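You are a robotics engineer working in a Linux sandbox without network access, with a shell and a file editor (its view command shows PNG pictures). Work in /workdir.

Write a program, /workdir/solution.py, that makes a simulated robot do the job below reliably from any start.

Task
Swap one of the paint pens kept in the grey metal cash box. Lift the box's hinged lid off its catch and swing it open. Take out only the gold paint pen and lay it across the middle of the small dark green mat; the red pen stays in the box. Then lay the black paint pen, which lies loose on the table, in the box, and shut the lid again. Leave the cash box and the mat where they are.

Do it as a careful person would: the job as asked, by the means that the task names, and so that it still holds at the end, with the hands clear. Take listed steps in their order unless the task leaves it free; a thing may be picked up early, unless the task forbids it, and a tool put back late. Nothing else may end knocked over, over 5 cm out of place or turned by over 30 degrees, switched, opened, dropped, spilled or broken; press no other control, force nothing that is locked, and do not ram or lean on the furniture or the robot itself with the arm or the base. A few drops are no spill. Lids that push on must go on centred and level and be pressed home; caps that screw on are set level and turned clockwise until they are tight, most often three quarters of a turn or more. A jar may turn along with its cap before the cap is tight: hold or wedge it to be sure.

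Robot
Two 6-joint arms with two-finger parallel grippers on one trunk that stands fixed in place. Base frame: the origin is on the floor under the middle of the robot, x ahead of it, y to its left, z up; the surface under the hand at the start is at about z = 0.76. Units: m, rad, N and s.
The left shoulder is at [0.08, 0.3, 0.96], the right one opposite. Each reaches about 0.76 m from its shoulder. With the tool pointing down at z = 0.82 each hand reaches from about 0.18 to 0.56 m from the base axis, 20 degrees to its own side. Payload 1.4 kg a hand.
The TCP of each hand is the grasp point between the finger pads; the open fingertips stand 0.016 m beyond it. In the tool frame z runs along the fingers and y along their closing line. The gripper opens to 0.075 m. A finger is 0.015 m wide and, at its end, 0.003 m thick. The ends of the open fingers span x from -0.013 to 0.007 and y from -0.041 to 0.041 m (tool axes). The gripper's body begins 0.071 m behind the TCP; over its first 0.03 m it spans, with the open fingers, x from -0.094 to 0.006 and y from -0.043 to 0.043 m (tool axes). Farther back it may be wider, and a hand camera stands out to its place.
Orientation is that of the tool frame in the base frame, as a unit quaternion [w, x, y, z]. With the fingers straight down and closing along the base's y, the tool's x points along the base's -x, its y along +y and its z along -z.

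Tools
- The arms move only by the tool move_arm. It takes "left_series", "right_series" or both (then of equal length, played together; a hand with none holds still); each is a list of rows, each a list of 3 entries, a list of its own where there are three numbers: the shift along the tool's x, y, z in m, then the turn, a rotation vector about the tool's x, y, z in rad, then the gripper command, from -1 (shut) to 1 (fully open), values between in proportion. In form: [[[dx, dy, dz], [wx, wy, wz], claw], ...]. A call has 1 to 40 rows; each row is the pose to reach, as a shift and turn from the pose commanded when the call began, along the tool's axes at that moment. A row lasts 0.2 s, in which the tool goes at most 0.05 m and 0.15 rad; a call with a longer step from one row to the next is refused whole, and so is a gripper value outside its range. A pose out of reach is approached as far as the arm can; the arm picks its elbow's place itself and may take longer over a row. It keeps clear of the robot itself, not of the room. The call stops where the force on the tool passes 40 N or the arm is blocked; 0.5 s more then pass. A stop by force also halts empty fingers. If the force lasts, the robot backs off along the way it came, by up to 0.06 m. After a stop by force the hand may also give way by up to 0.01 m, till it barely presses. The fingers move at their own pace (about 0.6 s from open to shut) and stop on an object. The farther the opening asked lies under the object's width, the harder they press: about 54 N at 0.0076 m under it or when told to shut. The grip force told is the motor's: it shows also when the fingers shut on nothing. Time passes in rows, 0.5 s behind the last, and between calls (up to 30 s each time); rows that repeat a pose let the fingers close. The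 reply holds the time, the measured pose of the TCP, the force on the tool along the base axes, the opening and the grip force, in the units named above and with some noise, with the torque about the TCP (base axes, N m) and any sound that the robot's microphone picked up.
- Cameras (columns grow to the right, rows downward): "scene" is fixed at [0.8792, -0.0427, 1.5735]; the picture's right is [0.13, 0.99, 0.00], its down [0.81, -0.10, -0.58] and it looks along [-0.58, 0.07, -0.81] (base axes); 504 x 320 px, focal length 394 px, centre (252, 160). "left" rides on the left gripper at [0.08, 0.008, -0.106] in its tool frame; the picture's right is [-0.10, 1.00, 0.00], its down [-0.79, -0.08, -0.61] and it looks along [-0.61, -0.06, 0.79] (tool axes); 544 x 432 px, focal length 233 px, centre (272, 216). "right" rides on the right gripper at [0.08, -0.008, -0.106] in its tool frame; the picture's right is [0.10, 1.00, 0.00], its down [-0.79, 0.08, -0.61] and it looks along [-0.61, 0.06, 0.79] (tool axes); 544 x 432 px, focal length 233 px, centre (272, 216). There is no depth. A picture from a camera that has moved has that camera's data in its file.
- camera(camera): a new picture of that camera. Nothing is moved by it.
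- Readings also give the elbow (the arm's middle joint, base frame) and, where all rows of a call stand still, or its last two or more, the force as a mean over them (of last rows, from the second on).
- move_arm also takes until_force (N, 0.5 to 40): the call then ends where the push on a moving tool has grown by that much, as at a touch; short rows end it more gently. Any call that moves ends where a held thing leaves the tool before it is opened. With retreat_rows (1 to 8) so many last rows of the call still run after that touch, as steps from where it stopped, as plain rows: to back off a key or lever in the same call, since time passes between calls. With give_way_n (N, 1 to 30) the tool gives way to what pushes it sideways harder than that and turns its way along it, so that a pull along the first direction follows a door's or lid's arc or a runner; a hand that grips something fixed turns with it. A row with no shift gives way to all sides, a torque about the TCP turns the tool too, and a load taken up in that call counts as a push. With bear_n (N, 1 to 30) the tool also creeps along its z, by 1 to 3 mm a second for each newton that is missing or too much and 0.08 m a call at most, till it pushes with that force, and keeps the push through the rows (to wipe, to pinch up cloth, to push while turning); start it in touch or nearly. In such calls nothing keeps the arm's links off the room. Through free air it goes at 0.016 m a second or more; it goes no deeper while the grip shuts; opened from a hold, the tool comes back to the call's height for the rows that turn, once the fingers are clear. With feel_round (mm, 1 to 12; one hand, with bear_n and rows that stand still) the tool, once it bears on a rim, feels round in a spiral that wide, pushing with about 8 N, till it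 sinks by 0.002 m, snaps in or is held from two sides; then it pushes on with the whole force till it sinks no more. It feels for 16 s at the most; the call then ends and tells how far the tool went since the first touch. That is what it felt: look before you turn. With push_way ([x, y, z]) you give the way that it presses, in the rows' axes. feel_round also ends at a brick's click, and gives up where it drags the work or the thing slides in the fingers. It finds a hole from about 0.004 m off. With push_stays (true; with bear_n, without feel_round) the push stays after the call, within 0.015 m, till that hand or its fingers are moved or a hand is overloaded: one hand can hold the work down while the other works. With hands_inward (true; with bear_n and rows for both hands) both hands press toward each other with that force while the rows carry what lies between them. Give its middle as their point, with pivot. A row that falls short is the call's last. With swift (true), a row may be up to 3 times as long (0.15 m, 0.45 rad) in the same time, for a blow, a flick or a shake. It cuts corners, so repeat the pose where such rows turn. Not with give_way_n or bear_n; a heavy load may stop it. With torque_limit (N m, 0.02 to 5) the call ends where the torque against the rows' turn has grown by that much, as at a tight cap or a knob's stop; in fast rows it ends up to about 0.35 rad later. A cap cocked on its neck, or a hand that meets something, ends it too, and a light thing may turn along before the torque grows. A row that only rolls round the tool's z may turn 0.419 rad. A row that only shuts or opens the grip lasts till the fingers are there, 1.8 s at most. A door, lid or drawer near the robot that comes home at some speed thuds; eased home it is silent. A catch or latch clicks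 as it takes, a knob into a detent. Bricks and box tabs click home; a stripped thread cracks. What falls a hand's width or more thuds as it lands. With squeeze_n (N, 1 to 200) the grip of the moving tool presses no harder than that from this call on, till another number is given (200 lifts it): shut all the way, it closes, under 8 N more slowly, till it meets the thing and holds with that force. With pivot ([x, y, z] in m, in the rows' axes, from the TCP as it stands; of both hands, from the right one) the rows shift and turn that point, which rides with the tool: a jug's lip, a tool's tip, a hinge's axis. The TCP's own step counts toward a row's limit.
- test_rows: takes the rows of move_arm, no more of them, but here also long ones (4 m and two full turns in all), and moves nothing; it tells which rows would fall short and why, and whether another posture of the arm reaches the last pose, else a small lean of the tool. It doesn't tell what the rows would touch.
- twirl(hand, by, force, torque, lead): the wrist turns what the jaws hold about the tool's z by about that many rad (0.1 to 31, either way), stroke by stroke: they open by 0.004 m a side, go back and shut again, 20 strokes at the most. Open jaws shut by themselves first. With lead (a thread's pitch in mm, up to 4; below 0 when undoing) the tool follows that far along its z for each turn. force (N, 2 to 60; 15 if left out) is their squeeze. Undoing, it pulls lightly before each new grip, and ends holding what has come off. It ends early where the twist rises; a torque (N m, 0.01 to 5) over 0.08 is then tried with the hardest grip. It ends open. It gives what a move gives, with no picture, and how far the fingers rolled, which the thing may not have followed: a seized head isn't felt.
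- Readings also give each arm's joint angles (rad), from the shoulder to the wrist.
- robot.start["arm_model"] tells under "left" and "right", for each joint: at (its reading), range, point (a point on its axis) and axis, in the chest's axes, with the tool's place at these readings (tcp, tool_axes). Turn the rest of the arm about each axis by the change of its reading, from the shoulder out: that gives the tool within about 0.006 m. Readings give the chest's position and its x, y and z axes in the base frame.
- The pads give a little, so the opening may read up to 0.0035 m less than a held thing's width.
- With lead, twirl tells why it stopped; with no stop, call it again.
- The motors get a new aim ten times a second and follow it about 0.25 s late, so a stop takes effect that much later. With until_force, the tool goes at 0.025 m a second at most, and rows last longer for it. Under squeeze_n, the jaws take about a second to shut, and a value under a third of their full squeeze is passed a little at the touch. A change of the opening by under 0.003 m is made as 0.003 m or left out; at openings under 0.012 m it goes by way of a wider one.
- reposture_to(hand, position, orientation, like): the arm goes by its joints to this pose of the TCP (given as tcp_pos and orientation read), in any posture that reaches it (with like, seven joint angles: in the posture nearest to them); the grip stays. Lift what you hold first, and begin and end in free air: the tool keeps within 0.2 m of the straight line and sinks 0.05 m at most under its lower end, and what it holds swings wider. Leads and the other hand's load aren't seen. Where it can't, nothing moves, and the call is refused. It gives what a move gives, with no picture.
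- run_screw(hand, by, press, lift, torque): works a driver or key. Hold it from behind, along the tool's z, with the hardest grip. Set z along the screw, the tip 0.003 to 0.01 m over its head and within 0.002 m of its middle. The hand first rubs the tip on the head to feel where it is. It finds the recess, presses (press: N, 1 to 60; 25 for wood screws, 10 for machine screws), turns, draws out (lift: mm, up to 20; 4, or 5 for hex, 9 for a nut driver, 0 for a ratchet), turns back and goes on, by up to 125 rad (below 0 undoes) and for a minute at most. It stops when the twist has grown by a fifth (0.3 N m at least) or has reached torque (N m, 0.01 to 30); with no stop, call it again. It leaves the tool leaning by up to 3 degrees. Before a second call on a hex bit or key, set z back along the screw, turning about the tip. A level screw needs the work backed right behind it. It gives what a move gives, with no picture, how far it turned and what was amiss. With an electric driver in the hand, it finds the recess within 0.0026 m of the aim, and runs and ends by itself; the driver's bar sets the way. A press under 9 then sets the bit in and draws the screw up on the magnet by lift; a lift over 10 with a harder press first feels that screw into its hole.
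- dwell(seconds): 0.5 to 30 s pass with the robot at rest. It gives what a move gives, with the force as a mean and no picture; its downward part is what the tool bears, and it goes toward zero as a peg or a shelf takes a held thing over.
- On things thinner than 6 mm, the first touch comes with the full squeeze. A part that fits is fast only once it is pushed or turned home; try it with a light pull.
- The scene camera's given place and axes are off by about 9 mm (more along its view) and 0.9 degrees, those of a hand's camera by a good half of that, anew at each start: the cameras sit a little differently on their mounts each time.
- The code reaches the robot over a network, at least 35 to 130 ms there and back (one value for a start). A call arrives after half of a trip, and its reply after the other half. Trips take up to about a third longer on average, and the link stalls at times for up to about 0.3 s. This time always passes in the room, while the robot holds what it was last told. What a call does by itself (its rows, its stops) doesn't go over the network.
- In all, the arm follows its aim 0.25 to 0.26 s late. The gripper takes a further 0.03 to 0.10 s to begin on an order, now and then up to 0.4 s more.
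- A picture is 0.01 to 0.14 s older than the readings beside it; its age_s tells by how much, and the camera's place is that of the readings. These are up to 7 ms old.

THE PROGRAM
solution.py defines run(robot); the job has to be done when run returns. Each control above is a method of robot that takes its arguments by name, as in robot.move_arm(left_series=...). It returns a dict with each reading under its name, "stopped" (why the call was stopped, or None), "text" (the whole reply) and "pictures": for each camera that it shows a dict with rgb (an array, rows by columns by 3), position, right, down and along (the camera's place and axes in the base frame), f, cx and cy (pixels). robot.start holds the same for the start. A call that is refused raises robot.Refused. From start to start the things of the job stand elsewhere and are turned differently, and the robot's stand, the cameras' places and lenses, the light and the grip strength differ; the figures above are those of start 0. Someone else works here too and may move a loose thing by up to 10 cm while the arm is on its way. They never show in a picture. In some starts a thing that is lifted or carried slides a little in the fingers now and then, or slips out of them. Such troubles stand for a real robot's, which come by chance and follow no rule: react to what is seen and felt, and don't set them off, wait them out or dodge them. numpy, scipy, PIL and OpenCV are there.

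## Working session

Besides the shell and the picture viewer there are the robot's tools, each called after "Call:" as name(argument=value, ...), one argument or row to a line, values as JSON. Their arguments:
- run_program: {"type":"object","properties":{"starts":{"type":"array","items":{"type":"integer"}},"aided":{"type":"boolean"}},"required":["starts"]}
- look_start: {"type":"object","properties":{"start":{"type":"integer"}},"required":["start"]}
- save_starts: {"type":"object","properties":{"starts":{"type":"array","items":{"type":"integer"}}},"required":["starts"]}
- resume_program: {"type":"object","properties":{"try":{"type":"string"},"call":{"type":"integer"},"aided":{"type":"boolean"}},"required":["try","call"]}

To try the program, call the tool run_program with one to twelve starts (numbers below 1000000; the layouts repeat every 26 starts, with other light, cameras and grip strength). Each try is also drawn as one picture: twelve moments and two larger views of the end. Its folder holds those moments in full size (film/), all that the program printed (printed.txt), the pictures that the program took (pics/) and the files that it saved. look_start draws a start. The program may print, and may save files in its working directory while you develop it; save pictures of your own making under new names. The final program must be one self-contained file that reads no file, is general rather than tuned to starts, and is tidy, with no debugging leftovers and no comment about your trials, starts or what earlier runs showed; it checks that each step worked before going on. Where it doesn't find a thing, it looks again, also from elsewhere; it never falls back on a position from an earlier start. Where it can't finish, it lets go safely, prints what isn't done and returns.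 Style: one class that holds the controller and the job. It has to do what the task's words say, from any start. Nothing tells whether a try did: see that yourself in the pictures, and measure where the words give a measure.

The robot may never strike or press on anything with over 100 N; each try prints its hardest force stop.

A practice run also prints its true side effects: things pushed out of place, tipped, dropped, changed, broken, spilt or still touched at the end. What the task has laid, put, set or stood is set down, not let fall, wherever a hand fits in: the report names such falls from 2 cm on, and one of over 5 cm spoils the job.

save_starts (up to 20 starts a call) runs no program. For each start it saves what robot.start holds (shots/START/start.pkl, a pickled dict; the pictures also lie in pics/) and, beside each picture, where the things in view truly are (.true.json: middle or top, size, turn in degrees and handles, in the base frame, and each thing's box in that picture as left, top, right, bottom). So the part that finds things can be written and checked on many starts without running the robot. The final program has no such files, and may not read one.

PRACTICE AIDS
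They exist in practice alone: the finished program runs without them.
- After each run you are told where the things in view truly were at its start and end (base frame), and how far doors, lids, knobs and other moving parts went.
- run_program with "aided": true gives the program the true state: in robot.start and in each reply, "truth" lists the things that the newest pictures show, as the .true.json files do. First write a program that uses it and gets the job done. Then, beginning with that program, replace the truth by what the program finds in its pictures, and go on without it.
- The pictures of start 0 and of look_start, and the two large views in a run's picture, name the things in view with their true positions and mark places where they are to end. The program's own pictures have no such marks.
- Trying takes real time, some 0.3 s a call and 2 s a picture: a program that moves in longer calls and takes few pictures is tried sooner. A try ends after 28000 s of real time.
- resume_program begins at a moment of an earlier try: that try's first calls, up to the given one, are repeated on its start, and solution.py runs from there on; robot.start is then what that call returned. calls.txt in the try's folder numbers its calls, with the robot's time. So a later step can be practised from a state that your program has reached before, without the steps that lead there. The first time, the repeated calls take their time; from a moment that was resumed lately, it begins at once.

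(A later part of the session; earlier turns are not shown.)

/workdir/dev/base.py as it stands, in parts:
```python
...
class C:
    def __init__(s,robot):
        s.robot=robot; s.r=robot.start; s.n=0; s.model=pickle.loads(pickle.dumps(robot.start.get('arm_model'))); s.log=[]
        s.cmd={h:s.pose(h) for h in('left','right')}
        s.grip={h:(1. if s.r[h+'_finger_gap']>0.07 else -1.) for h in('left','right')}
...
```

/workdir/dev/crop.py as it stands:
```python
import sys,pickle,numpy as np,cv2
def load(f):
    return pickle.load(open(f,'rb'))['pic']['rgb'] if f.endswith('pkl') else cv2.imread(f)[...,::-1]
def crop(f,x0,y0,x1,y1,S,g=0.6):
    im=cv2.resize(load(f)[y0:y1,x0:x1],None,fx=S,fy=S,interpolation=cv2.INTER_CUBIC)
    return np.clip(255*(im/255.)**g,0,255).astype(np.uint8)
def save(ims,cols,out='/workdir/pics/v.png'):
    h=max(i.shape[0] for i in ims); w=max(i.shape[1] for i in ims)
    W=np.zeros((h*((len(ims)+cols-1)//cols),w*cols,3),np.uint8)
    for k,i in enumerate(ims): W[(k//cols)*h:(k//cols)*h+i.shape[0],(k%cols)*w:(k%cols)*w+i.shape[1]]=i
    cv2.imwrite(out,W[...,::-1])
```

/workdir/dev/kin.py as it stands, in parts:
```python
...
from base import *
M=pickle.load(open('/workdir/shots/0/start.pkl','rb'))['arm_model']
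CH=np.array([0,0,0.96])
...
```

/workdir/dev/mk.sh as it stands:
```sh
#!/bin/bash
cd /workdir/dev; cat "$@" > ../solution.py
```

```bash
cd /workdir/dev; cat > base2.py <<'E'
import numpy as np, pickle, json
from scipy.spatial.transform import Rotation as Rot
import cv2
np.set_printoptions(precision=4, suppress=True, linewidth=150)
DOWN=np.diag([-1.,1.,-1.])
def rx(a): return Rot.from_euler('x',a,degrees=True).as_matrix()
def ry(a): return Rot.from_euler('y',a,degrees=True).as_matrix()
def rz(a): return Rot.from_euler('z',a,degrees=True).as_matrix()
def quat(q): return Rot.from_quat([q[1],q[2],q[3],q[0]]).as_matrix()
def logm(R): return Rot.from_matrix(R).as_rotvec()
def expm(v): return Rot.from_rotvec(v).as_matrix()
def ori(az,tilt,roll=0): return rx(roll)@rz(az)@ry(-tilt)@DOWN
def side(az,pitch,up=1):
    a,p=np.radians([az,pitch]); z=np.array([np.cos(a)*np.cos(p),np.sin(a)*np.cos(p),-np.sin(p)])
    y=up*np.array([np.cos(a)*np.sin(p),np.sin(a)*np.sin(p),np.cos(p)])
    return np.array([np.cross(y,z),y,z]).T
J6=[0,1,3,4,5,6]; KJ=np.array([80,80,80,10,10,10.])
HANDS=('left','right')
TIP=np.array([-0.003,0,0.016])
class C:
    def __init__(s,robot):
        s.robot=robot; s.r=robot.start; s.n=0; s.log=[]
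        s.model=robot.start.get('arm_model') or MODEL
        s.cmd={h:s.pose(h) for h in HANDS}
        s.grip={h:float(np.clip(s.r[h+'_finger_gap']/0.0375-1,-1,1)) if s.r[h+'_grasp_force']<10 else -1. for h in HANDS}
    def pose(s,h): return np.array(s.r[h+'_tcp_pos']),quat(s.r[h+'_orientation'])
    def pt(s,h,o=TIP): p,R=s.pose(h); return p+R@o
    def q(s,h): return np.array(s.r[h+'_joint angles'])
    def fk(s,h,q):
        m=s.model[h]; R=np.eye(3); t=np.zeros(3); ax=[]
        for i in J6:
            a=np.array(m['axis'][i]); a=a/np.linalg.norm(a); c=np.array(m['point'][i])
            ax.append((R@a,R@c+t))
            Ri=expm(a*(q[i]-m['at'][i])); t=t+R@(c-Ri@c); R=R@Ri
        p=R@np.array(m['tcp'])+t
        J=np.array([np.r_[np.cross(a,p-c),a] for a,c in ax]).T
        return p+s.r['chest position'],R@np.array(m['tool_axes']).T,J
    def ik(s,h,p,R,q=None):
        q=s.q(h) if q is None else np.array(q); rg=np.array(s.model[h]['range'])
        for i in range(40):
            pp,RR,J=s.fk(h,q); e=np.r_[p-pp,logm(R@RR.T)]
            if np.abs(e).max()<2e-4: break
            d=np.linalg.solve(J.T@J+1e-4*np.eye(6),J.T@e)
            q[J6]+=d*min(1,0.4/np.abs(d).max()); q=np.clip(q,rg[:,0],rg[:,1])
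        return q,np.abs(e).max(),np.minimum(q-rg[:,0],rg[:,1]-q)[J6].min()
    def loaded(s,h,p,R,F,at=TIP):
        q=s.ik(h,p,R)[0]; p1,R1,J=s.fk(h,q)
        q2=q.copy(); q2[J6]+=J.T@np.r_[F,np.cross(R@at,F)]/KJ
        p2,R2,_=s.fk(h,q2)
        return p+p2-p1,R2@R1.T@R
    def force(s,h):
        pc,Rc=s.cmd[h]; p,R=s.pose(h); q=s.q(h); p1,R1,J=s.fk(h,q)
        qc=s.ik(h,p1+pc-p,Rc@R.T@R1)[0]
        return np.linalg.solve(J.T,KJ*(qc-q)[J6])[:3]
    def truth(s,name,r=None):
        t=(r or s.r).get('truth') or []
        if isinstance(t,dict): t=t['things']
        return [x for x in t if x['name']==name and 'centre' in x]
    def state(s):
        l=s.truth('cash box lid'); b=s.truth('cash box')
        return f"lid {l[0]['now'] if l else '?'} box {(b[0]['centre'],b[0]['yaw'],b[0]['tilt']) if b else '?'}"
    def play(s,paths,grip={},tag='',**kw):
        s.grip.update(grip); args={}
        n=max(len(v) for v in paths.values())
        for h,poses in paths.items():
            p0,R0=s.cmd[h]; poses=list(poses)+[poses[-1]]*(n-len(poses))
            args[h+'_series']=[[list(map(float,R0.T@(p-p0))),list(map(float,logm(R0.T@R))),float(s.grip[h])] for p,R in poses]
        s.r=s.robot.move_arm(**args,**kw)
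        for h in paths: s.cmd[h]=paths[h][-1]
        s.log.append((tag,dict(s.cmd),{k:v for k,v in s.r.items() if k not in('pictures',)})); pickle.dump(s.log,open('log.pkl','wb'))
        extra=[l for l in s.r['text'].split('\n') if not l.startswith(('clock','left_','right_','chest','left joints','right joints'))]
        if extra: print('   ',[e[:150] for e in extra])
        if s.r['stopped']:
            for h in paths: s.cmd[h]=s.pose(h)
        if tag: print(tag,*[f'{h[0]} {s.pose(h)[0]} F {s.force(h).round(1)} g {s.r[h+"_finger_gap"]}' for h in paths],s.state())
        return s.r
    def line(s,h,p=None,R=None,step=0.04,turn=0.13,start=None):
        p0,R0=start or s.cmd[h]
        p=p0 if p is None else np.array(p,float); R=R0 if R is None else R
        w=logm(R0.T@R)
        n=max(1,int(np.ceil(max(np.linalg.norm(p-p0)/step,np.linalg.norm(w)/turn))))
        return [(p0+(p-p0)*i/n,R0@expm(w*i/n)) for i in range(1,n+1)]
    def go(s,goals,grip={},step=0.04,turn=0.13,hold=0,n=1,**kw):
        n=max([n]+[len(s.line(h,*g,step,turn)) for h,g in goals.items()]); paths={}
        for h,(p,R) in goals.items():
            p0,R0=s.cmd[h]; w=logm(R0.T@R); p=np.array(p,float)
            paths[h]=[(p0+(p-p0)*i/n,R0@expm(w*i/n)) for i in range(1,n+1)]+[(p,R)]*hold
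        for k in range(0,n+hold,40):
            r=s.play({h:v[k:k+40] for h,v in paths.items()},grip,**kw)
            if r['stopped']: break
        return r
    def move(s,h,p=None,R=None,grip=None,**kw):
        return s.go({h:(s.cmd[h][0] if p is None else p,s.cmd[h][1] if R is None else R)},{} if grip is None else {h:grip},**kw)
    def settle(s,goals,tol=0.0012,n=6,tag='',**kw):
        s.go(goals,**kw)
        for i in range(n):
            g={}
            for h,(p,R) in goals.items():
                pm,Rm=s.pose(h); pc,Rc=s.cmd[h]
                if np.linalg.norm(pm-p)>tol: g[h]=(pc+0.8*(p-pm),expm(0.8*logm(R@Rm.T))@Rc)
            if not g: break
            s.go(g)
        if tag: print(tag,'settled',i,*[((s.pose(h)[0]-g[0])*1000).round(1) for h,g in goals.items()],s.state())
    def snap(s,cam,name=None):
        r=s.robot.camera(camera=cam); r={**s.r,**r}; s.r=r
        pic=r['pictures'][cam]; s.n+=1
        name=name or f'{s.n:02d}_{cam}'
        d={k:v for k,v in r.items() if k!='pictures'}; d['pic']={k:pic[k] for k in pic}
        pickle.dump(d,open(name+'.pkl','wb'))
        return pic
def at(point,R,o=TIP): return np.array(point,float)-R@o,R
E
python3 - <<'E'
import pickle
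m=pickle.load(open('/workdir/shots/0/start.pkl','rb'))['arm_model']
open('/workdir/dev/base2.py','a').write('MODEL='+repr(m)+'\n')
E
cat > e12.py <<'E'
LOW=np.array([-0.003,-0.0375,0.016])
def run(robot):
    c=C(robot)
    b=np.array(c.truth('cash box')[0]['centre']); xb,yb=b[:2]
    RL=ori(0,25,-45); az=82
    c.go({'right':([0.42,-0.27,0.92],side(60,50)),'left':at([xb,yb+0.15,0.90],RL)},{'left':-1})
    c.go({'right':at([xb,yb-0.14,0.83],side(az,10),LOW),'left':at([xb,yb+0.11,0.81],RL)})
    R=side(az,5)
    c.settle({'right':at([xb,yb-0.10,0.805],R,LOW),'left':at([xb,yb+0.095,0.80],RL)},tag='a')
    c.settle({'right':at([xb,yb-0.088,0.806],R,LOW),'left':at([xb,yb+0.088,0.80],RL)},tag='b')
    c.snap('right'); c.snap('scene')
    pl=c.pt('left'); pr=c.pt('right',LOW)
    def push(N,Fz,pitch,z,tag,**kw):
        R=side(az,pitch)
        c.go({'right':c.loaded('right',*at([pr[0],pr[1],z],R,LOW),[0,N,Fz],LOW),'left':c.loaded('left',*at(pl,RL),[0,-N,0])},step=0.01,turn=0.05,**kw)
        print(tag,'R',c.pt('right',LOW)-[xb,yb,0],c.force('right').round(1),'L',c.pt('left')-[xb,yb,0],c.force('left').round(1),'pitch',round(-np.degrees(np.arcsin(c.pose('right')[1][2,2])),1),c.state())
    push(2.5,0,5,0.806,'touch')
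    push(2.5,4,5,0.815,'up')
    push(2.5,5,5,0.816,'up')
    pl=c.pt('left'); pr=c.pt('right',LOW)
    for N in(6,10,14): push(N,4,5,pr[2],f'N{N}')
    for p in range(10,46,5): push(14,4,p,pr[2],f'p{p}')
    c.snap('right'); c.snap('scene')
E
./mk.sh base2.py e12.py
```

```text
(no output)
```

Call:
run_program(
  starts=[10],
  aided=true,
)

```text
start 10: the program ran to its end; ended at 24 s after 27 calls; force stops 0; side effects: cash box is still touched; cash box lid is still touched; picture: runs/019_start10/film.png
truly, at the start (base frame, m): cash box lid middle [0.47, 0.048, 0.836], turned to -0.0 degrees (shut 0.0, open 105.0); small craft mat middle [0.414, -0.207, 0.761], turned -32.0 degrees; paint pen middle [0.336, -0.13, 0.766], turned -90.0 degrees; paint pen cap middle [0.283, -0.131, 0.766], turned -90.0 degrees; tape backing middle [0.574, -0.186, 0.76], its own corners [[0.61, -0.166, 0.76], [0.536, -0.17, 0.76], [0.538, -0.206, 0.76], [0.613, -0.202, 0.76]], 100% lying open; tape backing middle [0.627, -0.293, 0.76], its own corners [[0.63, -0.266, 0.76], [0.603, -0.28, 0.76], [0.624, -0.319, 0.76], [0.651, -0.305, 0.76]], 100% lying open; 50 dollar hang tag middle [0.402, 0.537, 0.76], turned -177.0 degrees; 35 dollar hang tag middle [0.345, 0.537, 0.76], turned 180.0 degrees; cash box middle [0.47, 0.05, 0.786], turned 0.0 degrees; packed bath pouf middle [0.646, 0.467, 0.815], turned -86.0 degrees; fern gift bow middle [0.653, 0.441, 0.986], turned -88.0 degrees; fern gift bag middle [0.686, 0.451, 0.861]; bottle cap middle [0.694, 0.484, 0.914], turned -83.0 degrees; shower gel bottle middle [0.694, 0.484, 0.837], turned -83.0 degrees; cellophane sleeve middle [0.724, -0.212, 0.76], its own corners [[0.84, -0.197, 0.76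], [0.672, -0.108, 0.76], [0.608, -0.227, 0.76], [0.776, -0.316, 0.76]], 100% lying open; tape roll middle [0.661, -0.08, 0.769], turned -90.0 degrees
truly, at the end (base frame, m): cash box lid middle [0.47, 0.05, 0.84], turned to 0.0 degrees (shut 0.0, open 105.0); small craft mat middle [0.414, -0.207, 0.761], turned -32.0 degrees; cash box middle [0.47, 0.05, 0.79], turned 0.0 degrees; tape backing middle [0.574, -0.186, 0.76], its own corners [[0.61, -0.166, 0.76], [0.536, -0.17, 0.76], [0.538, -0.206, 0.76], [0.613, -0.202, 0.76]], 100% lying open; tape roll middle [0.661, -0.08, 0.769], turned -90.0 degrees; 25 dollar price card middle [0.7, -0.023, 0.761], its own corners [[0.693, 0.027, 0.76], [0.66, -0.055, 0.76], [0.707, -0.074, 0.76], [0.741, 0.008, 0.76]], 100% lying open; 35 dollar price card middle [0.705, -0.028, 0.762], its own corners [[0.693, 0.021, 0.761], [0.669, -0.064, 0.761], [0.718, -0.078, 0.76], [0.742, 0.007, 0.761]], 100% lying open; 50 dollar price card middle [0.71, -0.034, 0.762], its own corners [[0.694, 0.015, 0.762], [0.676, -0.072, 0.761], [0.726, -0.082, 0.76], [0.744, 0.005, 0.761]], 100% lying open; curling ribbon coil middle [0.776, 0.007, 0.779]; leaflet middle [0.726, -0.196, 0.761], its own corners [[0.816, -0.177, 0.76], [0.678, -0.118, 0.76], [0.637, -0.215, 0.76], [0.774, -0.274, 0.76]], 100% lying open; leaflet middle [0.728, -0.2, 0.762], its own corners [[0.819, -0.189, 0.761], [0.687, -0.118, 0.761], [0.637, -0.211, 0.761], [0.769, -0.282, 0.761]], 100% lying open; cellophane sleeve middle [0.724, -0.212, 0.76], its own corners [[0.84, -0.197, 0.76], [0.672, -0.108, 0.76], [0.608, -0.227, 0.76], [0.776, -0.316, 0.76]], 100% lying open; body mist bottle middle [0.7, 0.409, 0.855], turned -85.0 degrees; packed bath pouf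 middle [0.646, 0.467, 0.815], turned -86.0 degrees; fern gift bag middle [0.686, 0.451, 0.861]; 50 dollar hang tag middle [0.402, 0.537, 0.76], turned -177.0 degrees
truly, parts that move: cash box lid turns from 0 (shut) to 105 (open) degrees: -0 at the start, -0 to 0.1 on the way, 0 at the end
a settled 1 [ 0.2 -0.5  0.6] [ 0.1  0.8 -0.1] lid -0.0 box ([0.47, 0.05, 0.786], 0.0, 0)
b settled 4 [-0.3  0.7 -0.7] [ 0.5 -0.2  0.8] lid -0.0 box ([0.47, 0.05, 0.786], 0.0, 0)
touch R [-0.0011 -0.0858  0.8052] [-1.4  1.7  0.4] L [-0.0004  0.0846  0.802 ] [ 0.7 -1.4  0.6] pitch 5.1 lid -0.0 box ([0.47, 0.05, 0.786], 0.0, 0)
up R [-0.0013 -0.0862  0.811 ] [-4.4  0.9  8. ] L [-0.0002  0.0847  0.8019] [ 1.5 -1.3  0.8] pitch 5.0 lid -0.0 box ([0.47, 0.05, 0.786], 0.0, 0)
up R [-0.0009 -0.0857  0.8165] [-2.8  0.6  8.7] L [-0.0001  0.085   0.8018] [ 1.6 -1.3  0.7] pitch 4.4 lid 0.0 box ([0.47, 0.05, 0.786], 0.0, 0)
N6 R [-0.0018 -0.0849  0.8163] [-2.1  5.4  5.2] L [-0.0008  0.0841  0.8022] [-0.6 -6.6  1. ] pitch 4.9 lid 0.0 box ([0.47, 0.05, 0.786], 0.0, 0)
N10 R [-0.0017 -0.0844  0.8165] [-2.2  9.2  5.1] L [-0.0012  0.083   0.8025] [ -0.6 -10.3   1.1] pitch 4.8 lid 0.0 box ([0.47, 0.05, 0.786], 0.0, 0)
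N14 R [-0.0026 -0.0837  0.8166] [-0.8 12.7  5.7] L [-0.002   0.082   0.8027] [ -0.7 -13.9   0.7] pitch 4.7 lid 0.0 box ([0.47, 0.05, 0.786], 0.0, 0)
p10 R [-0.0043 -0.083   0.8177] [-1.5 12.1  7.3] L [-0.0021  0.0818  0.8027] [ -0.8 -13.9   0.7] pitch 8.9 lid 0.0 box ([0.47, 0.05, 0.786], 0.0, 0)
p15 R [-0.0041 -0.0825  0.8182] [-0.4 12.1  7.3] L [-0.0022  0.0818  0.8027] [ -0.5 -13.8   0.7] pitch 13.5 lid 0.0 box ([0.47, 0.05, 0.786], 0.0, 0)
p20 R [-0.0041 -0.0819  0.8185] [-0.4 12.6  7.8] L [-0.0022  0.0817  0.8027] [ -0.5 -13.8   0.7] pitch 17.8 lid 0.1 box ([0.47, 0.05, 0.786], 0.0, 0)
p25 R [-0.0042 -0.0815  0.8187] [ 3.4 13.1  7.2] L [-0.0022  0.0817  0.8027] [ -0.5 -13.8   0.7] pitch 22.6 lid 0.1 box ([0.47, 0.05, 0.786], 0.0, 0)
p30 R [-0.0039 -0.0811  0.818 ] [-0.6 13.7  7.1] L [-0.0022  0.0817  0.8027] [ -0.6 -13.7   0.7] pitch 27.5 lid 0.1 box ([0.47, 0.05, 0.786], 0.0, 0)
p35 R [-0.0038 -0.0811  0.8173] [ 4.1 14.4  7.2] L [-0.0022  0.0817  0.8027] [ -0.6 -13.7   0.7] pitch 32.4 lid 0.1 box ([0.47, 0.05, 0.787], 0.0, 0)
p40 R [-0.0039 -0.0803  0.8169] [ 6.1 14.6  6.4] L [-0.0022  0.0816  0.8026] [ -0.6 -13.7   0.8] pitch 38.0 lid 0.1 box ([0.47, 0.05, 0.787], 0.0, 0)
p45 R [-0.0022 -0.0788  0.8229] [ 5.7 15.2  4.4] L [-0.0022  0.0817  0.8025] [ -1.8 -13.8   0.9] pitch 42.5 lid 0.0 box ([0.47, 0.05, 0.79], 0.0, 3)
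```

View /workdir/runs/019_start10/film.png

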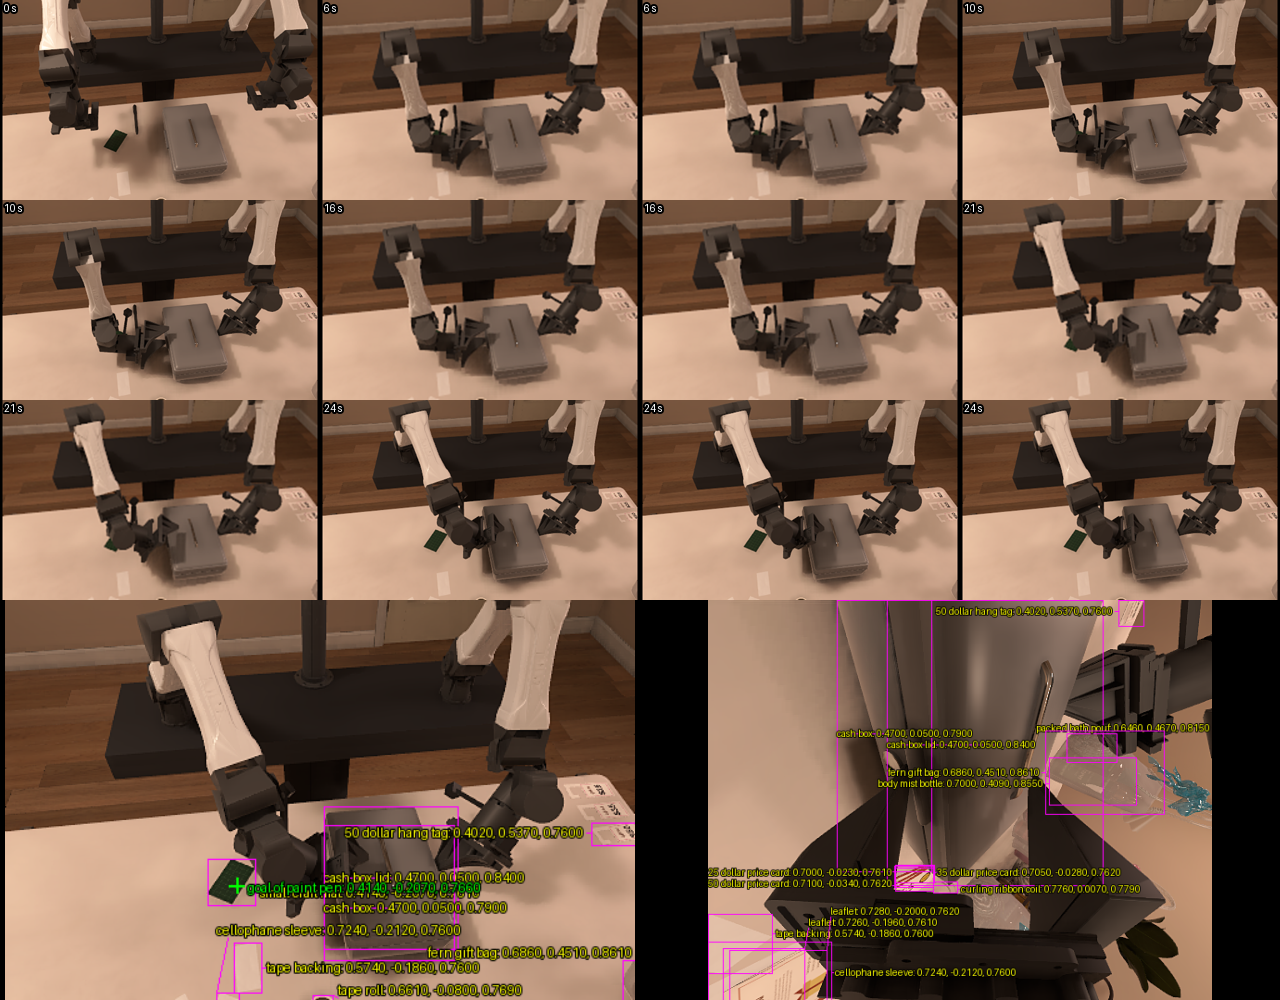

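```bash
cd /workdir/dev; python3 -c "
from crop import *
import glob
f=sorted(glob.glob('../runs/019_start10/*_right.pkl'))
save([crop(x,100,60,400,330,2.6) for x in f],2)"
```

```text
(no output)
```

View /workdir/pics/v.png

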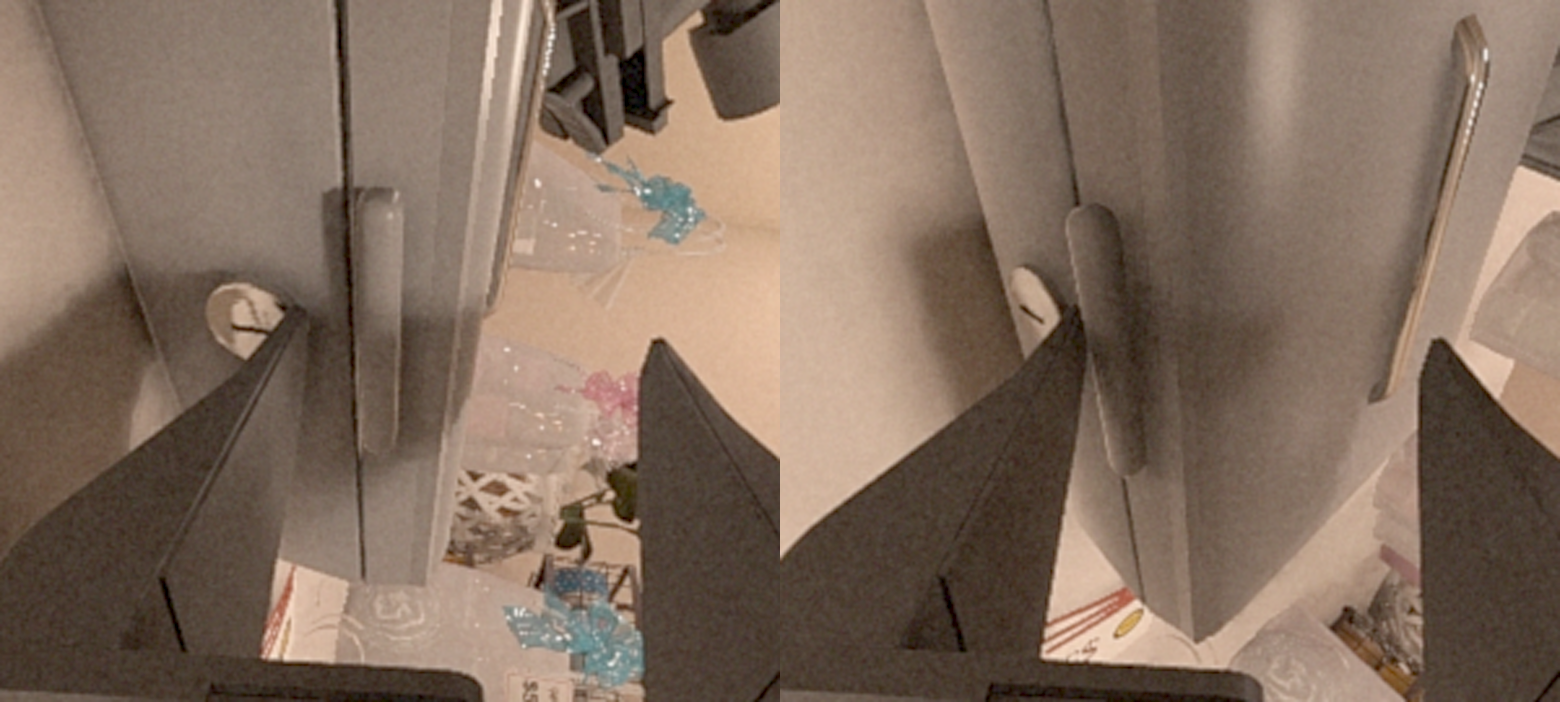

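```bash
cd /workdir/dev; cat ../runs/019_start10/calls.txt | head -20; cat > e13.py <<'E'
LOW=np.array([0.004,-0.0375,0.016])
def run(robot):
    c=C(robot); c.grip={'left':-1,'right':1}
    c.snap('scene')
    b=np.array(c.truth('cash box')[0]['centre']); xb,yb=b[:2]
    RL=ori(0,25,-45); az=78
    R0=side(az,6)
    c.settle({'right':at([xb-0.01,yb-0.088,0.808],R0,LOW),'left':at([xb-0.01,yb+0.088,0.80],RL)},tag='b')
    pl=c.pt('left'); pr=c.pt('right',LOW)
    def push(N,Fz,phi,z,tag,**kw):
        R=ry(-phi)@R0
        c.go({'right':c.loaded('right',*at([pr[0],pr[1],z],R,LOW),[0,N,Fz],LOW),'left':c.loaded('left',*at(pl,RL),[0,-N,0])},step=0.01,turn=0.05,**kw)
        print(tag,'R',c.pt('right',LOW)-[xb,yb,0],c.force('right').round(1),'L',c.pt('left')-[xb,yb,0],c.force('left').round(1),'rot',np.degrees(logm(c.pose('right')[1]@R0.T)).round(1),c.state())
    push(2.5,0,0,0.808,'touch')
    push(2.5,4,0,0.815,'up')
    push(2.5,5,0,0.816,'up')
    pl=c.pt('left'); pr=c.pt('right',LOW)
    for N in(8,16): push(N,4,0,pr[2],f'N{N}')
    c.snap('right'); c.snap('scene')
    for p in range(5,41,5): push(16,4,p,pr[2],f'p{p}')
    c.snap('right'); c.snap('scene')
E
./mk.sh base2.py e13.py
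```

```text
1 2.1 s move_arm
2 4.0 s move_arm
3 5.0 s move_arm
4 5.7 s move_arm
5 6.5 s move_arm
6 7.3 s move_arm
7 8.0 s move_arm
8 8.8 s move_arm
9 9.7 s move_arm
10 9.7 s camera
11 9.8 s camera
12 10.7 s move_arm
13 11.9 s move_arm
14 12.7 s move_arm
15 13.6 s move_arm
16 14.6 s move_arm
17 15.6 s move_arm
18 16.6 s move_arm
19 17.6 s move_arm
20 18.5 s move_arm
```

Call:
resume_program(
  try="019_start10",
  call=4,
  aided=true,
)

```text
start 10: the program ran to its end; ended at 22 s after 22 calls; force stops 0; side effects: cash box is still touched; cash box lid is still touched; picture: runs/020_start10/film.png
truly, at the start (base frame, m): cash box lid middle [0.47, 0.048, 0.836], turned to -0.0 degrees (shut 0.0, open 105.0); small craft mat middle [0.414, -0.207, 0.761], turned -32.0 degrees; paint pen middle [0.336, -0.13, 0.766], turned -90.0 degrees; paint pen cap middle [0.283, -0.131, 0.766], turned -90.0 degrees; tape backing middle [0.574, -0.186, 0.76], its own corners [[0.61, -0.166, 0.76], [0.536, -0.17, 0.76], [0.538, -0.206, 0.76], [0.613, -0.202, 0.76]], 100% lying open; tape backing middle [0.627, -0.293, 0.76], its own corners [[0.63, -0.266, 0.76], [0.603, -0.28, 0.76], [0.624, -0.319, 0.76], [0.651, -0.305, 0.76]], 100% lying open; 50 dollar hang tag middle [0.402, 0.537, 0.76], turned -177.0 degrees; 35 dollar hang tag middle [0.345, 0.537, 0.76], turned 180.0 degrees; cash box middle [0.47, 0.05, 0.786], turned 0.0 degrees; packed bath pouf middle [0.646, 0.467, 0.815], turned -86.0 degrees; fern gift bow middle [0.653, 0.441, 0.986], turned -88.0 degrees; fern gift bag middle [0.686, 0.451, 0.861]; bottle cap middle [0.694, 0.484, 0.914], turned -83.0 degrees; shower gel bottle middle [0.694, 0.484, 0.837], turned -83.0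 degrees; cellophane sleeve middle [0.724, -0.212, 0.76], its own corners [[0.84, -0.197, 0.76], [0.672, -0.108, 0.76], [0.608, -0.227, 0.76], [0.776, -0.316, 0.76]], 100% lying open; tape roll middle [0.661, -0.08, 0.769], turned -90.0 degrees
truly, at the end (base frame, m): cash box lid middle [0.475, 0.049, 0.839], turned to 1.4 degrees (shut 0.0, open 105.0); small craft mat middle [0.414, -0.207, 0.761], turned -32.0 degrees; paint pen middle [0.336, -0.13, 0.766], turned -90.0 degrees; cash box middle [0.475, 0.05, 0.786], turned 4.0 degrees; tape backing middle [0.574, -0.186, 0.76], its own corners [[0.61, -0.166, 0.76], [0.536, -0.17, 0.76], [0.538, -0.206, 0.76], [0.613, -0.202, 0.76]], 100% lying open; paint pen cap middle [0.283, -0.131, 0.766], turned -90.0 degrees; tape roll middle [0.661, -0.08, 0.769], turned -90.0 degrees; 25 dollar price card middle [0.7, -0.023, 0.761], its own corners [[0.693, 0.027, 0.76], [0.66, -0.055, 0.76], [0.707, -0.074, 0.76], [0.741, 0.008, 0.76]], 100% lying open; 35 dollar price card middle [0.705, -0.028, 0.762], its own corners [[0.693, 0.021, 0.761], [0.669, -0.064, 0.761], [0.718, -0.078, 0.76], [0.742, 0.007, 0.761]], 100% lying open; 50 dollar price card middle [0.71, -0.034, 0.762], its own corners [[0.694, 0.015, 0.762], [0.676, -0.072, 0.761], [0.726, -0.082, 0.76], [0.744, 0.005, 0.761]], 100% lying open; leaflet middle [0.726, -0.196, 0.761], its own corners [[0.816, -0.177, 0.76], [0.678, -0.118, 0.76], [0.637, -0.215, 0.76], [0.774, -0.274, 0.76]], 100% lying open; leaflet middle [0.728, -0.2, 0.762], its own corners [[0.819, -0.189, 0.761], [0.687, -0.118, 0.761], [0.637, -0.211, 0.761], [0.769, -0.282, 0.761]], 100% lying open; cellophane sleeve middle [0.724, -0.212, 0.76], its own corners [[0.84, -0.197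, 0.76], [0.672, -0.108, 0.76], [0.608, -0.227, 0.76], [0.776, -0.316, 0.76]], 100% lying open; curling ribbon coil middle [0.776, 0.007, 0.779]; packed bath pouf middle [0.646, 0.467, 0.815], turned -86.0 degrees; fern gift bag middle [0.686, 0.451, 0.861]
truly, parts that move: cash box lid turns from 0 (shut) to 105 (open) degrees: -0 at the start, -0 to 1.4 on the way, 1.4 at the end
b settled 3 [0.2 0.5 0.9] [-0.  -0.5  0.8] lid -0.0 box ([0.47, 0.05, 0.786], 0.0, 0)
touch R [-0.0104 -0.085   0.8089] [ 0.5  1.4 -0.4] L [-0.0122  0.0847  0.8013] [-0.  -1.6 -0.1] rot [ 0.  -0.2  0.2] lid -0.0 box ([0.47, 0.05, 0.786], 0.0, 0)
up R [-0.0104 -0.085   0.8107] [-4.2 -0.7 11.7] L [-0.0121  0.0848  0.8013] [-0.3 -1.7 -0.1] rot [ 0.4 -0.1  0.2] lid -0.0 box ([0.47, 0.05, 0.786], 0.0, 0)
up R [-0.0099 -0.0849  0.815 ] [-4.9 -0.5 11.5] L [-0.0121  0.0849  0.8012] [-0.3 -1.7  0. ] rot [ 0.6 -0.2  0.5] lid -0.0 box ([0.47, 0.05, 0.786], 0.0, 0)
N8 R [-0.0105 -0.0839  0.815 ] [-4.   6.3  9. ] L [-0.0129  0.0832  0.8017] [-3.8 -8.6  0.7] rot [ 0.6 -0.2  0.6] lid -0.0 box ([0.47, 0.05, 0.786], 0.0, 0)
N16 R [-0.0113 -0.0821  0.8152] [-4.7 13.3  9.1] L [-0.0144  0.0813  0.8021] [ -2.3 -15.9   0.9] rot [ 0.6 -0.2  0.9] lid -0.0 box ([0.47, 0.05, 0.786], 0.0, 0)
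p5 R [-0.0054 -0.0822  0.8157] [-9.4 12.5  8.9] L [-0.0147  0.0806  0.8022] [ -0.4 -15.4   1.1] rot [ 0.3 -4.8 -0.3] lid -0.0 box ([0.473, 0.05, 0.786], 2.0, 0)
p10 R [-0.005  -0.0826  0.8153] [-9.8 12.7  9.1] L [-0.0149  0.0804  0.8021] [ -2.7 -15.6   1.1] rot [ 0.2 -9.9 -0.3] lid -0.0 box ([0.473, 0.05, 0.787], 3.0, 0)
p15 R [-0.0048 -0.0825  0.8154] [-8.  12.8  7.4] L [-0.0149  0.0803  0.8021] [ -2.7 -15.5   1.1] rot [  0.1 -14.2  -0.8] lid 0.2 box ([0.474, 0.05, 0.787], 3.0, 0)
p20 R [-0.005  -0.0825  0.8156] [-4.9 13.1  5.6] L [-0.0148  0.0802  0.8021] [ -1.7 -15.3   1.2] rot [ -0.1 -19.   -1.2] lid 0.5 box ([0.474, 0.05, 0.786], 3.0, 0)
p25 R [-0.0037 -0.0822  0.8155] [-9.2 12.3  7.7] L [-0.015   0.0802  0.8021] [ -2.5 -15.5   1. ] rot [  0.1 -23.7  -1. ] lid 0.8 box ([0.474, 0.05, 0.786], 3.0, 0)
    ['right hand out of reach, approached as far as the arm can: row 2 (row 2: joint 4 at its end (1 is at the shoulder); short by 0.003 m and 0.052 rad)']
p30 R [-0.0035 -0.0822  0.8157] [-11.1  12.3   5.7] L [-0.015   0.0801  0.8021] [ -2.5 -15.4   1.1] rot [ -0.2 -26.4  -0.7] lid 1.0 box ([0.474, 0.05, 0.786], 3.0, 0)
p35 R [-0.0022 -0.0825  0.8157] [-6.  13.  -3.3] L [-0.0151  0.0798  0.8019] [ -2.3 -15.1   1.3] rot [ -1.4 -32.   -0.1] lid 1.4 box ([0.475, 0.05, 0.786], 4.0, 0)
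    ['right hand out of reach, approached as far as the arm can: row 1 (row 1: joint 4 at its end (1 is at the shoulder); short by 0.004 m and 0.052 rad)']
p40 R [-0.0022 -0.0825  0.8159] [-7.7 12.6 -7.9] L [-0.0151  0.0797  0.8019] [ -2.3 -15.    1.3] rot [ -1.4 -32.   -0.1] lid 1.4 box ([0.475, 0.05, 0.786], 4.0, 0)
```

```bash
cd /workdir/dev; cat ../runs/020_start10/calls.txt | tr '\n' ';'; cat > e14.py <<'E'
LOW=np.array([0.004,-0.0375,0.016])
def run(robot):
    c=C(robot); c.grip={'left':-1,'right':1}
    c.cmd=CMD
    c.snap('scene')
    b=np.array(c.truth('cash box')[0]['centre']); xb,yb=b[:2]
    RL=ori(0,25,-45); az=78
    R0=side(az,6)
    pl=c.pt('left'); pr=c.pt('right',LOW)
    def push(N,Fz,R,p,tag,**kw):
        c.go({'right':c.loaded('right',*at(p,R,LOW),[0,N,Fz],LOW),'left':c.loaded('left',*at(pl,RL),[0,-N,0])},step=0.01,turn=0.05,**kw)
        print(tag,'R',c.pt('right',LOW)-[xb,yb,0],c.force('right').round(1),'L',c.pt('left')-[xb,yb,0],c.force('left').round(1),'rot',np.degrees(logm(c.pose('right')[1]@R0.T)).round(1),np.degrees(c.q('right')).round(0),c.state())
    R=ry(-25)@R0
    for N in(10,6,3,1): push(N,4,R,pr,f'N{N}')
    for k in range(1,8):
        push(1,4,R,pr+[0,0,0.002*k],f'up{k}')
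    piv=np.array([xb,yb+0.086,0.814])
    for th in(5,10,15,20,25,30):
        push(0,2,rx(-th*0.5)@ry(-25+min(th,20))@R0,piv+rx(-th)@(pr-piv),f'th{th}')
    c.snap('right'); c.snap('scene')
    c.move('right',c.cmd['right'][0]-[0,0,0.01],step=0.005,tag='dn')
    c.move('right',c.cmd['right'][0]-[0,0,0.01],step=0.005,tag='dn')
    c.move('right',c.cmd['right'][0]-[0,0.04,0.0],step=0.005,tag='out')
    c.snap('right'); c.snap('scene')
    for k in range(3): c.move('right',tag='wait')
E
cat > rs.py <<'E'
import sys,pickle,glob,re
import numpy as np
run,idx=sys.argv[1],int(sys.argv[2])
L=pickle.load(open(f'/workdir/runs/{run}/log.pkl','rb'))
calls=[l.split() for l in open(f'/workdir/runs/{run}/calls.txt') if l[0].isdigit()]
mv=[int(c[0]) for c in calls if c[3]=='move_arm']
k=len(L)-1-len([m for m in mv if m>idx])
cmd=L[k][1]
open('/workdir/dev/cmd.py','w').write('CMD={'+','.join(f"'{h}':(np.array({p.tolist()}),np.array({R.tolist()}))" for h,(p,R) in cmd.items())+'}\n')
print('log',k,L[k][2]['clock'],calls[idx-1])
E
python3 rs.py 020_start10 17; ./mk.sh base2.py cmd.py e14.py
```

```text
1 2.1 s move_arm;2 4.0 s move_arm;3 5.0 s move_arm;4 5.7 s move_arm;5 5.8 s camera;6 6.5 s move_arm;7 7.3 s move_arm;8 8.1 s move_arm;9 8.8 s move_arm;10 9.9 s move_arm;11 11.0 s move_arm;12 11.8 s move_arm;13 13.0 s move_arm;14 14.4 s move_arm;15 14.4 s camera;16 14.5 s camera;17 15.5 s move_arm;18 16.5 s move_arm;19 17.5 s move_arm;20 18.4 s move_arm;21 19.4 s move_arm;22 20.3 s move_arm;23 21.4 s move_arm;24 22.2 s move_arm;25 22.3 s camera;26 22.3 s camera;log 9 15.5 ['17', '15.5', 's', 'move_arm']
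```

```bash
cd /workdir/dev; python3 rs.py 020_start10 21; ./mk.sh base2.py cmd.py e14.py
```

```text
log 13 19.4 ['21', '19.4', 's', 'move_arm']
```

Call:
resume_program(
  try="020_start10",
  call=21,
  aided=true,
)

```text
start 10: the program ran to its end; ended at 41 s after 28 calls; force stops 0; side effects: pen was pushed out of place; cash box is still touched; picture: runs/021_start10/film.png
truly, at the start (base frame, m): cash box lid middle [0.47, 0.048, 0.836], turned to -0.0 degrees (shut 0.0, open 105.0); small craft mat middle [0.414, -0.207, 0.761], turned -32.0 degrees; paint pen middle [0.336, -0.13, 0.766], turned -90.0 degrees; paint pen cap middle [0.283, -0.131, 0.766], turned -90.0 degrees; tape backing middle [0.574, -0.186, 0.76], its own corners [[0.61, -0.166, 0.76], [0.536, -0.17, 0.76], [0.538, -0.206, 0.76], [0.613, -0.202, 0.76]], 100% lying open; tape backing middle [0.627, -0.293, 0.76], its own corners [[0.63, -0.266, 0.76], [0.603, -0.28, 0.76], [0.624, -0.319, 0.76], [0.651, -0.305, 0.76]], 100% lying open; 50 dollar hang tag middle [0.402, 0.537, 0.76], turned -177.0 degrees; 35 dollar hang tag middle [0.345, 0.537, 0.76], turned 180.0 degrees; cash box middle [0.47, 0.05, 0.786], turned 0.0 degrees; packed bath pouf middle [0.646, 0.467, 0.815], turned -86.0 degrees; fern gift bow middle [0.653, 0.441, 0.986], turned -88.0 degrees; fern gift bag middle [0.686, 0.451, 0.861]; bottle cap middle [0.694, 0.484, 0.914], turned -83.0 degrees; shower gel bottle middle [0.694, 0.484, 0.837], turned -83.0 degrees; cellophane sleeve middle [0.724, -0.212, 0.76], its own corners [[0.84, -0.197, 0.76], [0.672, -0.108, 0.76], [0.608, -0.227, 0.76], [0.776, -0.316, 0.76]], 100% lying open; tape roll middle [0.661, -0.08, 0.769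], turned -90.0 degrees
truly, at the end (base frame, m): cash box lid middle [0.472, 0.048, 0.836], turned to -0.0 degrees (shut 0.0, open 105.0); small craft mat middle [0.414, -0.207, 0.761], turned -32.0 degrees; cash box middle [0.472, 0.051, 0.786], turned 3.0 degrees; tape backing middle [0.574, -0.186, 0.76], its own corners [[0.61, -0.166, 0.76], [0.536, -0.17, 0.76], [0.538, -0.206, 0.76], [0.613, -0.202, 0.76]], 100% lying open; tape roll middle [0.661, -0.08, 0.769], turned -90.0 degrees; paint pen cap middle [0.283, -0.131, 0.766], turned -90.0 degrees; leaflet middle [0.726, -0.196, 0.761], its own corners [[0.816, -0.177, 0.76], [0.678, -0.118, 0.76], [0.637, -0.215, 0.76], [0.774, -0.274, 0.76]], 100% lying open; leaflet middle [0.728, -0.2, 0.762], its own corners [[0.819, -0.189, 0.761], [0.687, -0.118, 0.761], [0.637, -0.211, 0.761], [0.769, -0.282, 0.761]], 100% lying open; cellophane sleeve middle [0.724, -0.212, 0.76], its own corners [[0.84, -0.197, 0.76], [0.672, -0.108, 0.76], [0.608, -0.227, 0.76], [0.776, -0.316, 0.76]], 100% lying open; body mist bottle middle [0.7, 0.409, 0.855], turned -85.0 degrees; packed bath pouf middle [0.646, 0.467, 0.815], turned -86.0 degrees; fern gift bag middle [0.686, 0.451, 0.861]; 50 dollar hang tag middle [0.402, 0.537, 0.76], turned -177.0 degrees; packed bath pouf middle [0.805, 0.328, 0.815], turned -80.0 degrees; 35 dollar hang tag middle [0.345, 0.537, 0.76], turned 180.0 degrees; fern gift bow middle [0.653, 0.441, 0.986], turned -88.0 degrees
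truly, parts that move: cash box lid turns from 0 (shut) to 105 (open) degrees: -0 at the start, -0 to 0.8 on the way, -0 at the end
  56.   0. 117. -83.  26.  66.] lid 0.8 box ([0.475, 0.051, 0.786], 4.0, 0)
up5 R [-0.0046 -0.0844  0.8159] [-10.   -0.4  17.4] L [-0.017   0.0837  0.7992] [-3.4 -2.8  2.4] rot [  0.  -23.9  -0.9] [ 12.  56.   0. 117. -82.  26.  66.] lid 0.8 box ([0.475, 0.051, 0.786], 4.0, 0)
up6 R [-0.0046 -0.0844  0.8158] [-11.5  -0.7  20. ] L [-0.0171  0.0837  0.7992] [-4.5 -3.   2.4] rot [  0.1 -23.7  -1. ] [ 12.  56.   0. 117. -82.  26.  66.] lid 0.8 box ([0.475, 0.051, 0.787], 4.0, 0)
up7 R [-0.0056 -0.0847  0.8159] [-9.7 -0.6 16.7] L [-0.0171  0.0837  0.7991] [-4.5 -2.9  2.3] rot [ -0.4 -23.   -1. ] [ 12.  55.   0. 118. -80.  26.  65.] lid 0.7 box ([0.474, 0.051, 0.787], 3.0, 0)
th5 R [-0.0077 -0.0855  0.8143] [-5.4 -1.  13.4] L [-0.0174  0.0834  0.7979] [-3.5 -0.8  2.4] rot [ -3.1 -17.8  -0.8] [ 12.  52.   0. 118. -69.  27.  62.] lid 0.0 box ([0.473, 0.05, 0.786], 3.0, 0)
th10 R [-0.0106 -0.0857  0.8175] [-4.6 -1.5 15.8] L [-0.0175  0.0832  0.7978] [-3.3 -0.5  2.3] rot [ -6.5 -11.   -1.1] [ 13.  47.   0. 117. -54.  29.  60.] lid 0.1 box ([0.471, 0.049, 0.787], 2.0, 0)
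th15 R [-0.0126 -0.0836  0.8286] [-4.4 -1.  14.9] L [-0.0171  0.0837  0.7973] [-3.1 -0.4  2.6] rot [-9.4 -5.4 -0.9] [ 13.  43.   0. 115. -40.  30.  58.] lid 0.1 box ([0.471, 0.049, 0.791], 1.0, 4)
th20 R [-0.0108 -0.0788  0.8447] [-4.9 -0.8 12.7] L [-0.017   0.0843  0.7971] [-3.  -0.5  2.3] rot [-12.   -1.4  -0.9] [ 14.  39.   0. 111. -27.  33.  57.] lid 0.1 box ([0.471, 0.05, 0.799], 2.0, 9)
th25 R [-0.011  -0.0735  0.8576] [ 0.5 -0.4 12.3] L [-0.0172  0.0852  0.7961] [-4.4 -0.8  2.4] rot [-14.5  -1.4  -1. ] [ 16.  37.   0. 110. -20.  35.  54.] lid 0.1 box ([0.471, 0.051, 0.805], 2.0, 14)
th30 R [-0.0101 -0.0665  0.8708] [-4.6 -0.7 10.8] L [-0.0177  0.0856  0.7953] [-3.9 -0.6  2.2] rot [-17.3  -1.7  -0.4] [ 17.  34.   0. 106. -12.  37.  52.] lid 0.1 box ([0.472, 0.053, 0.811], 3.0, 19)
dn r [ 0.4641 -0.0169  0.9113] F [-6.1  0.2  5.2] g 0.075 lid 0.1 box ([0.472, 0.053, 0.811], 3.0, 20)
dn r [ 0.4663 -0.0164  0.9103] F [-5.5  0.8  1.9] g 0.075 lid 0.0 box ([0.473, 0.054, 0.811], 4.0, 19)
out r [ 0.4673 -0.0457  0.9233] F [-8.6 -3.9  4.8] g 0.075 lid -0.0 box ([0.472, 0.051, 0.786], 3.0, 0)
wait r [ 0.4673 -0.0457  0.9233] F [-8.6 -3.9  4.8] g 0.075 lid -0.0 box ([0.472, 0.051, 0.786], 3.0, 0)
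wait r [ 0.4673 -0.0457  0.9234] F [-8.6 -3.9  4.7] g 0.075 lid -0.0 box ([0.472, 0.051, 0.786], 3.0, 0)
wait r [ 0.4673 -0.0457  0.9234] F [-8.6 -3.9  4.7] g 0.075 lid -0.0 box ([0.472, 0.051, 0.786], 3.0, 0)
```

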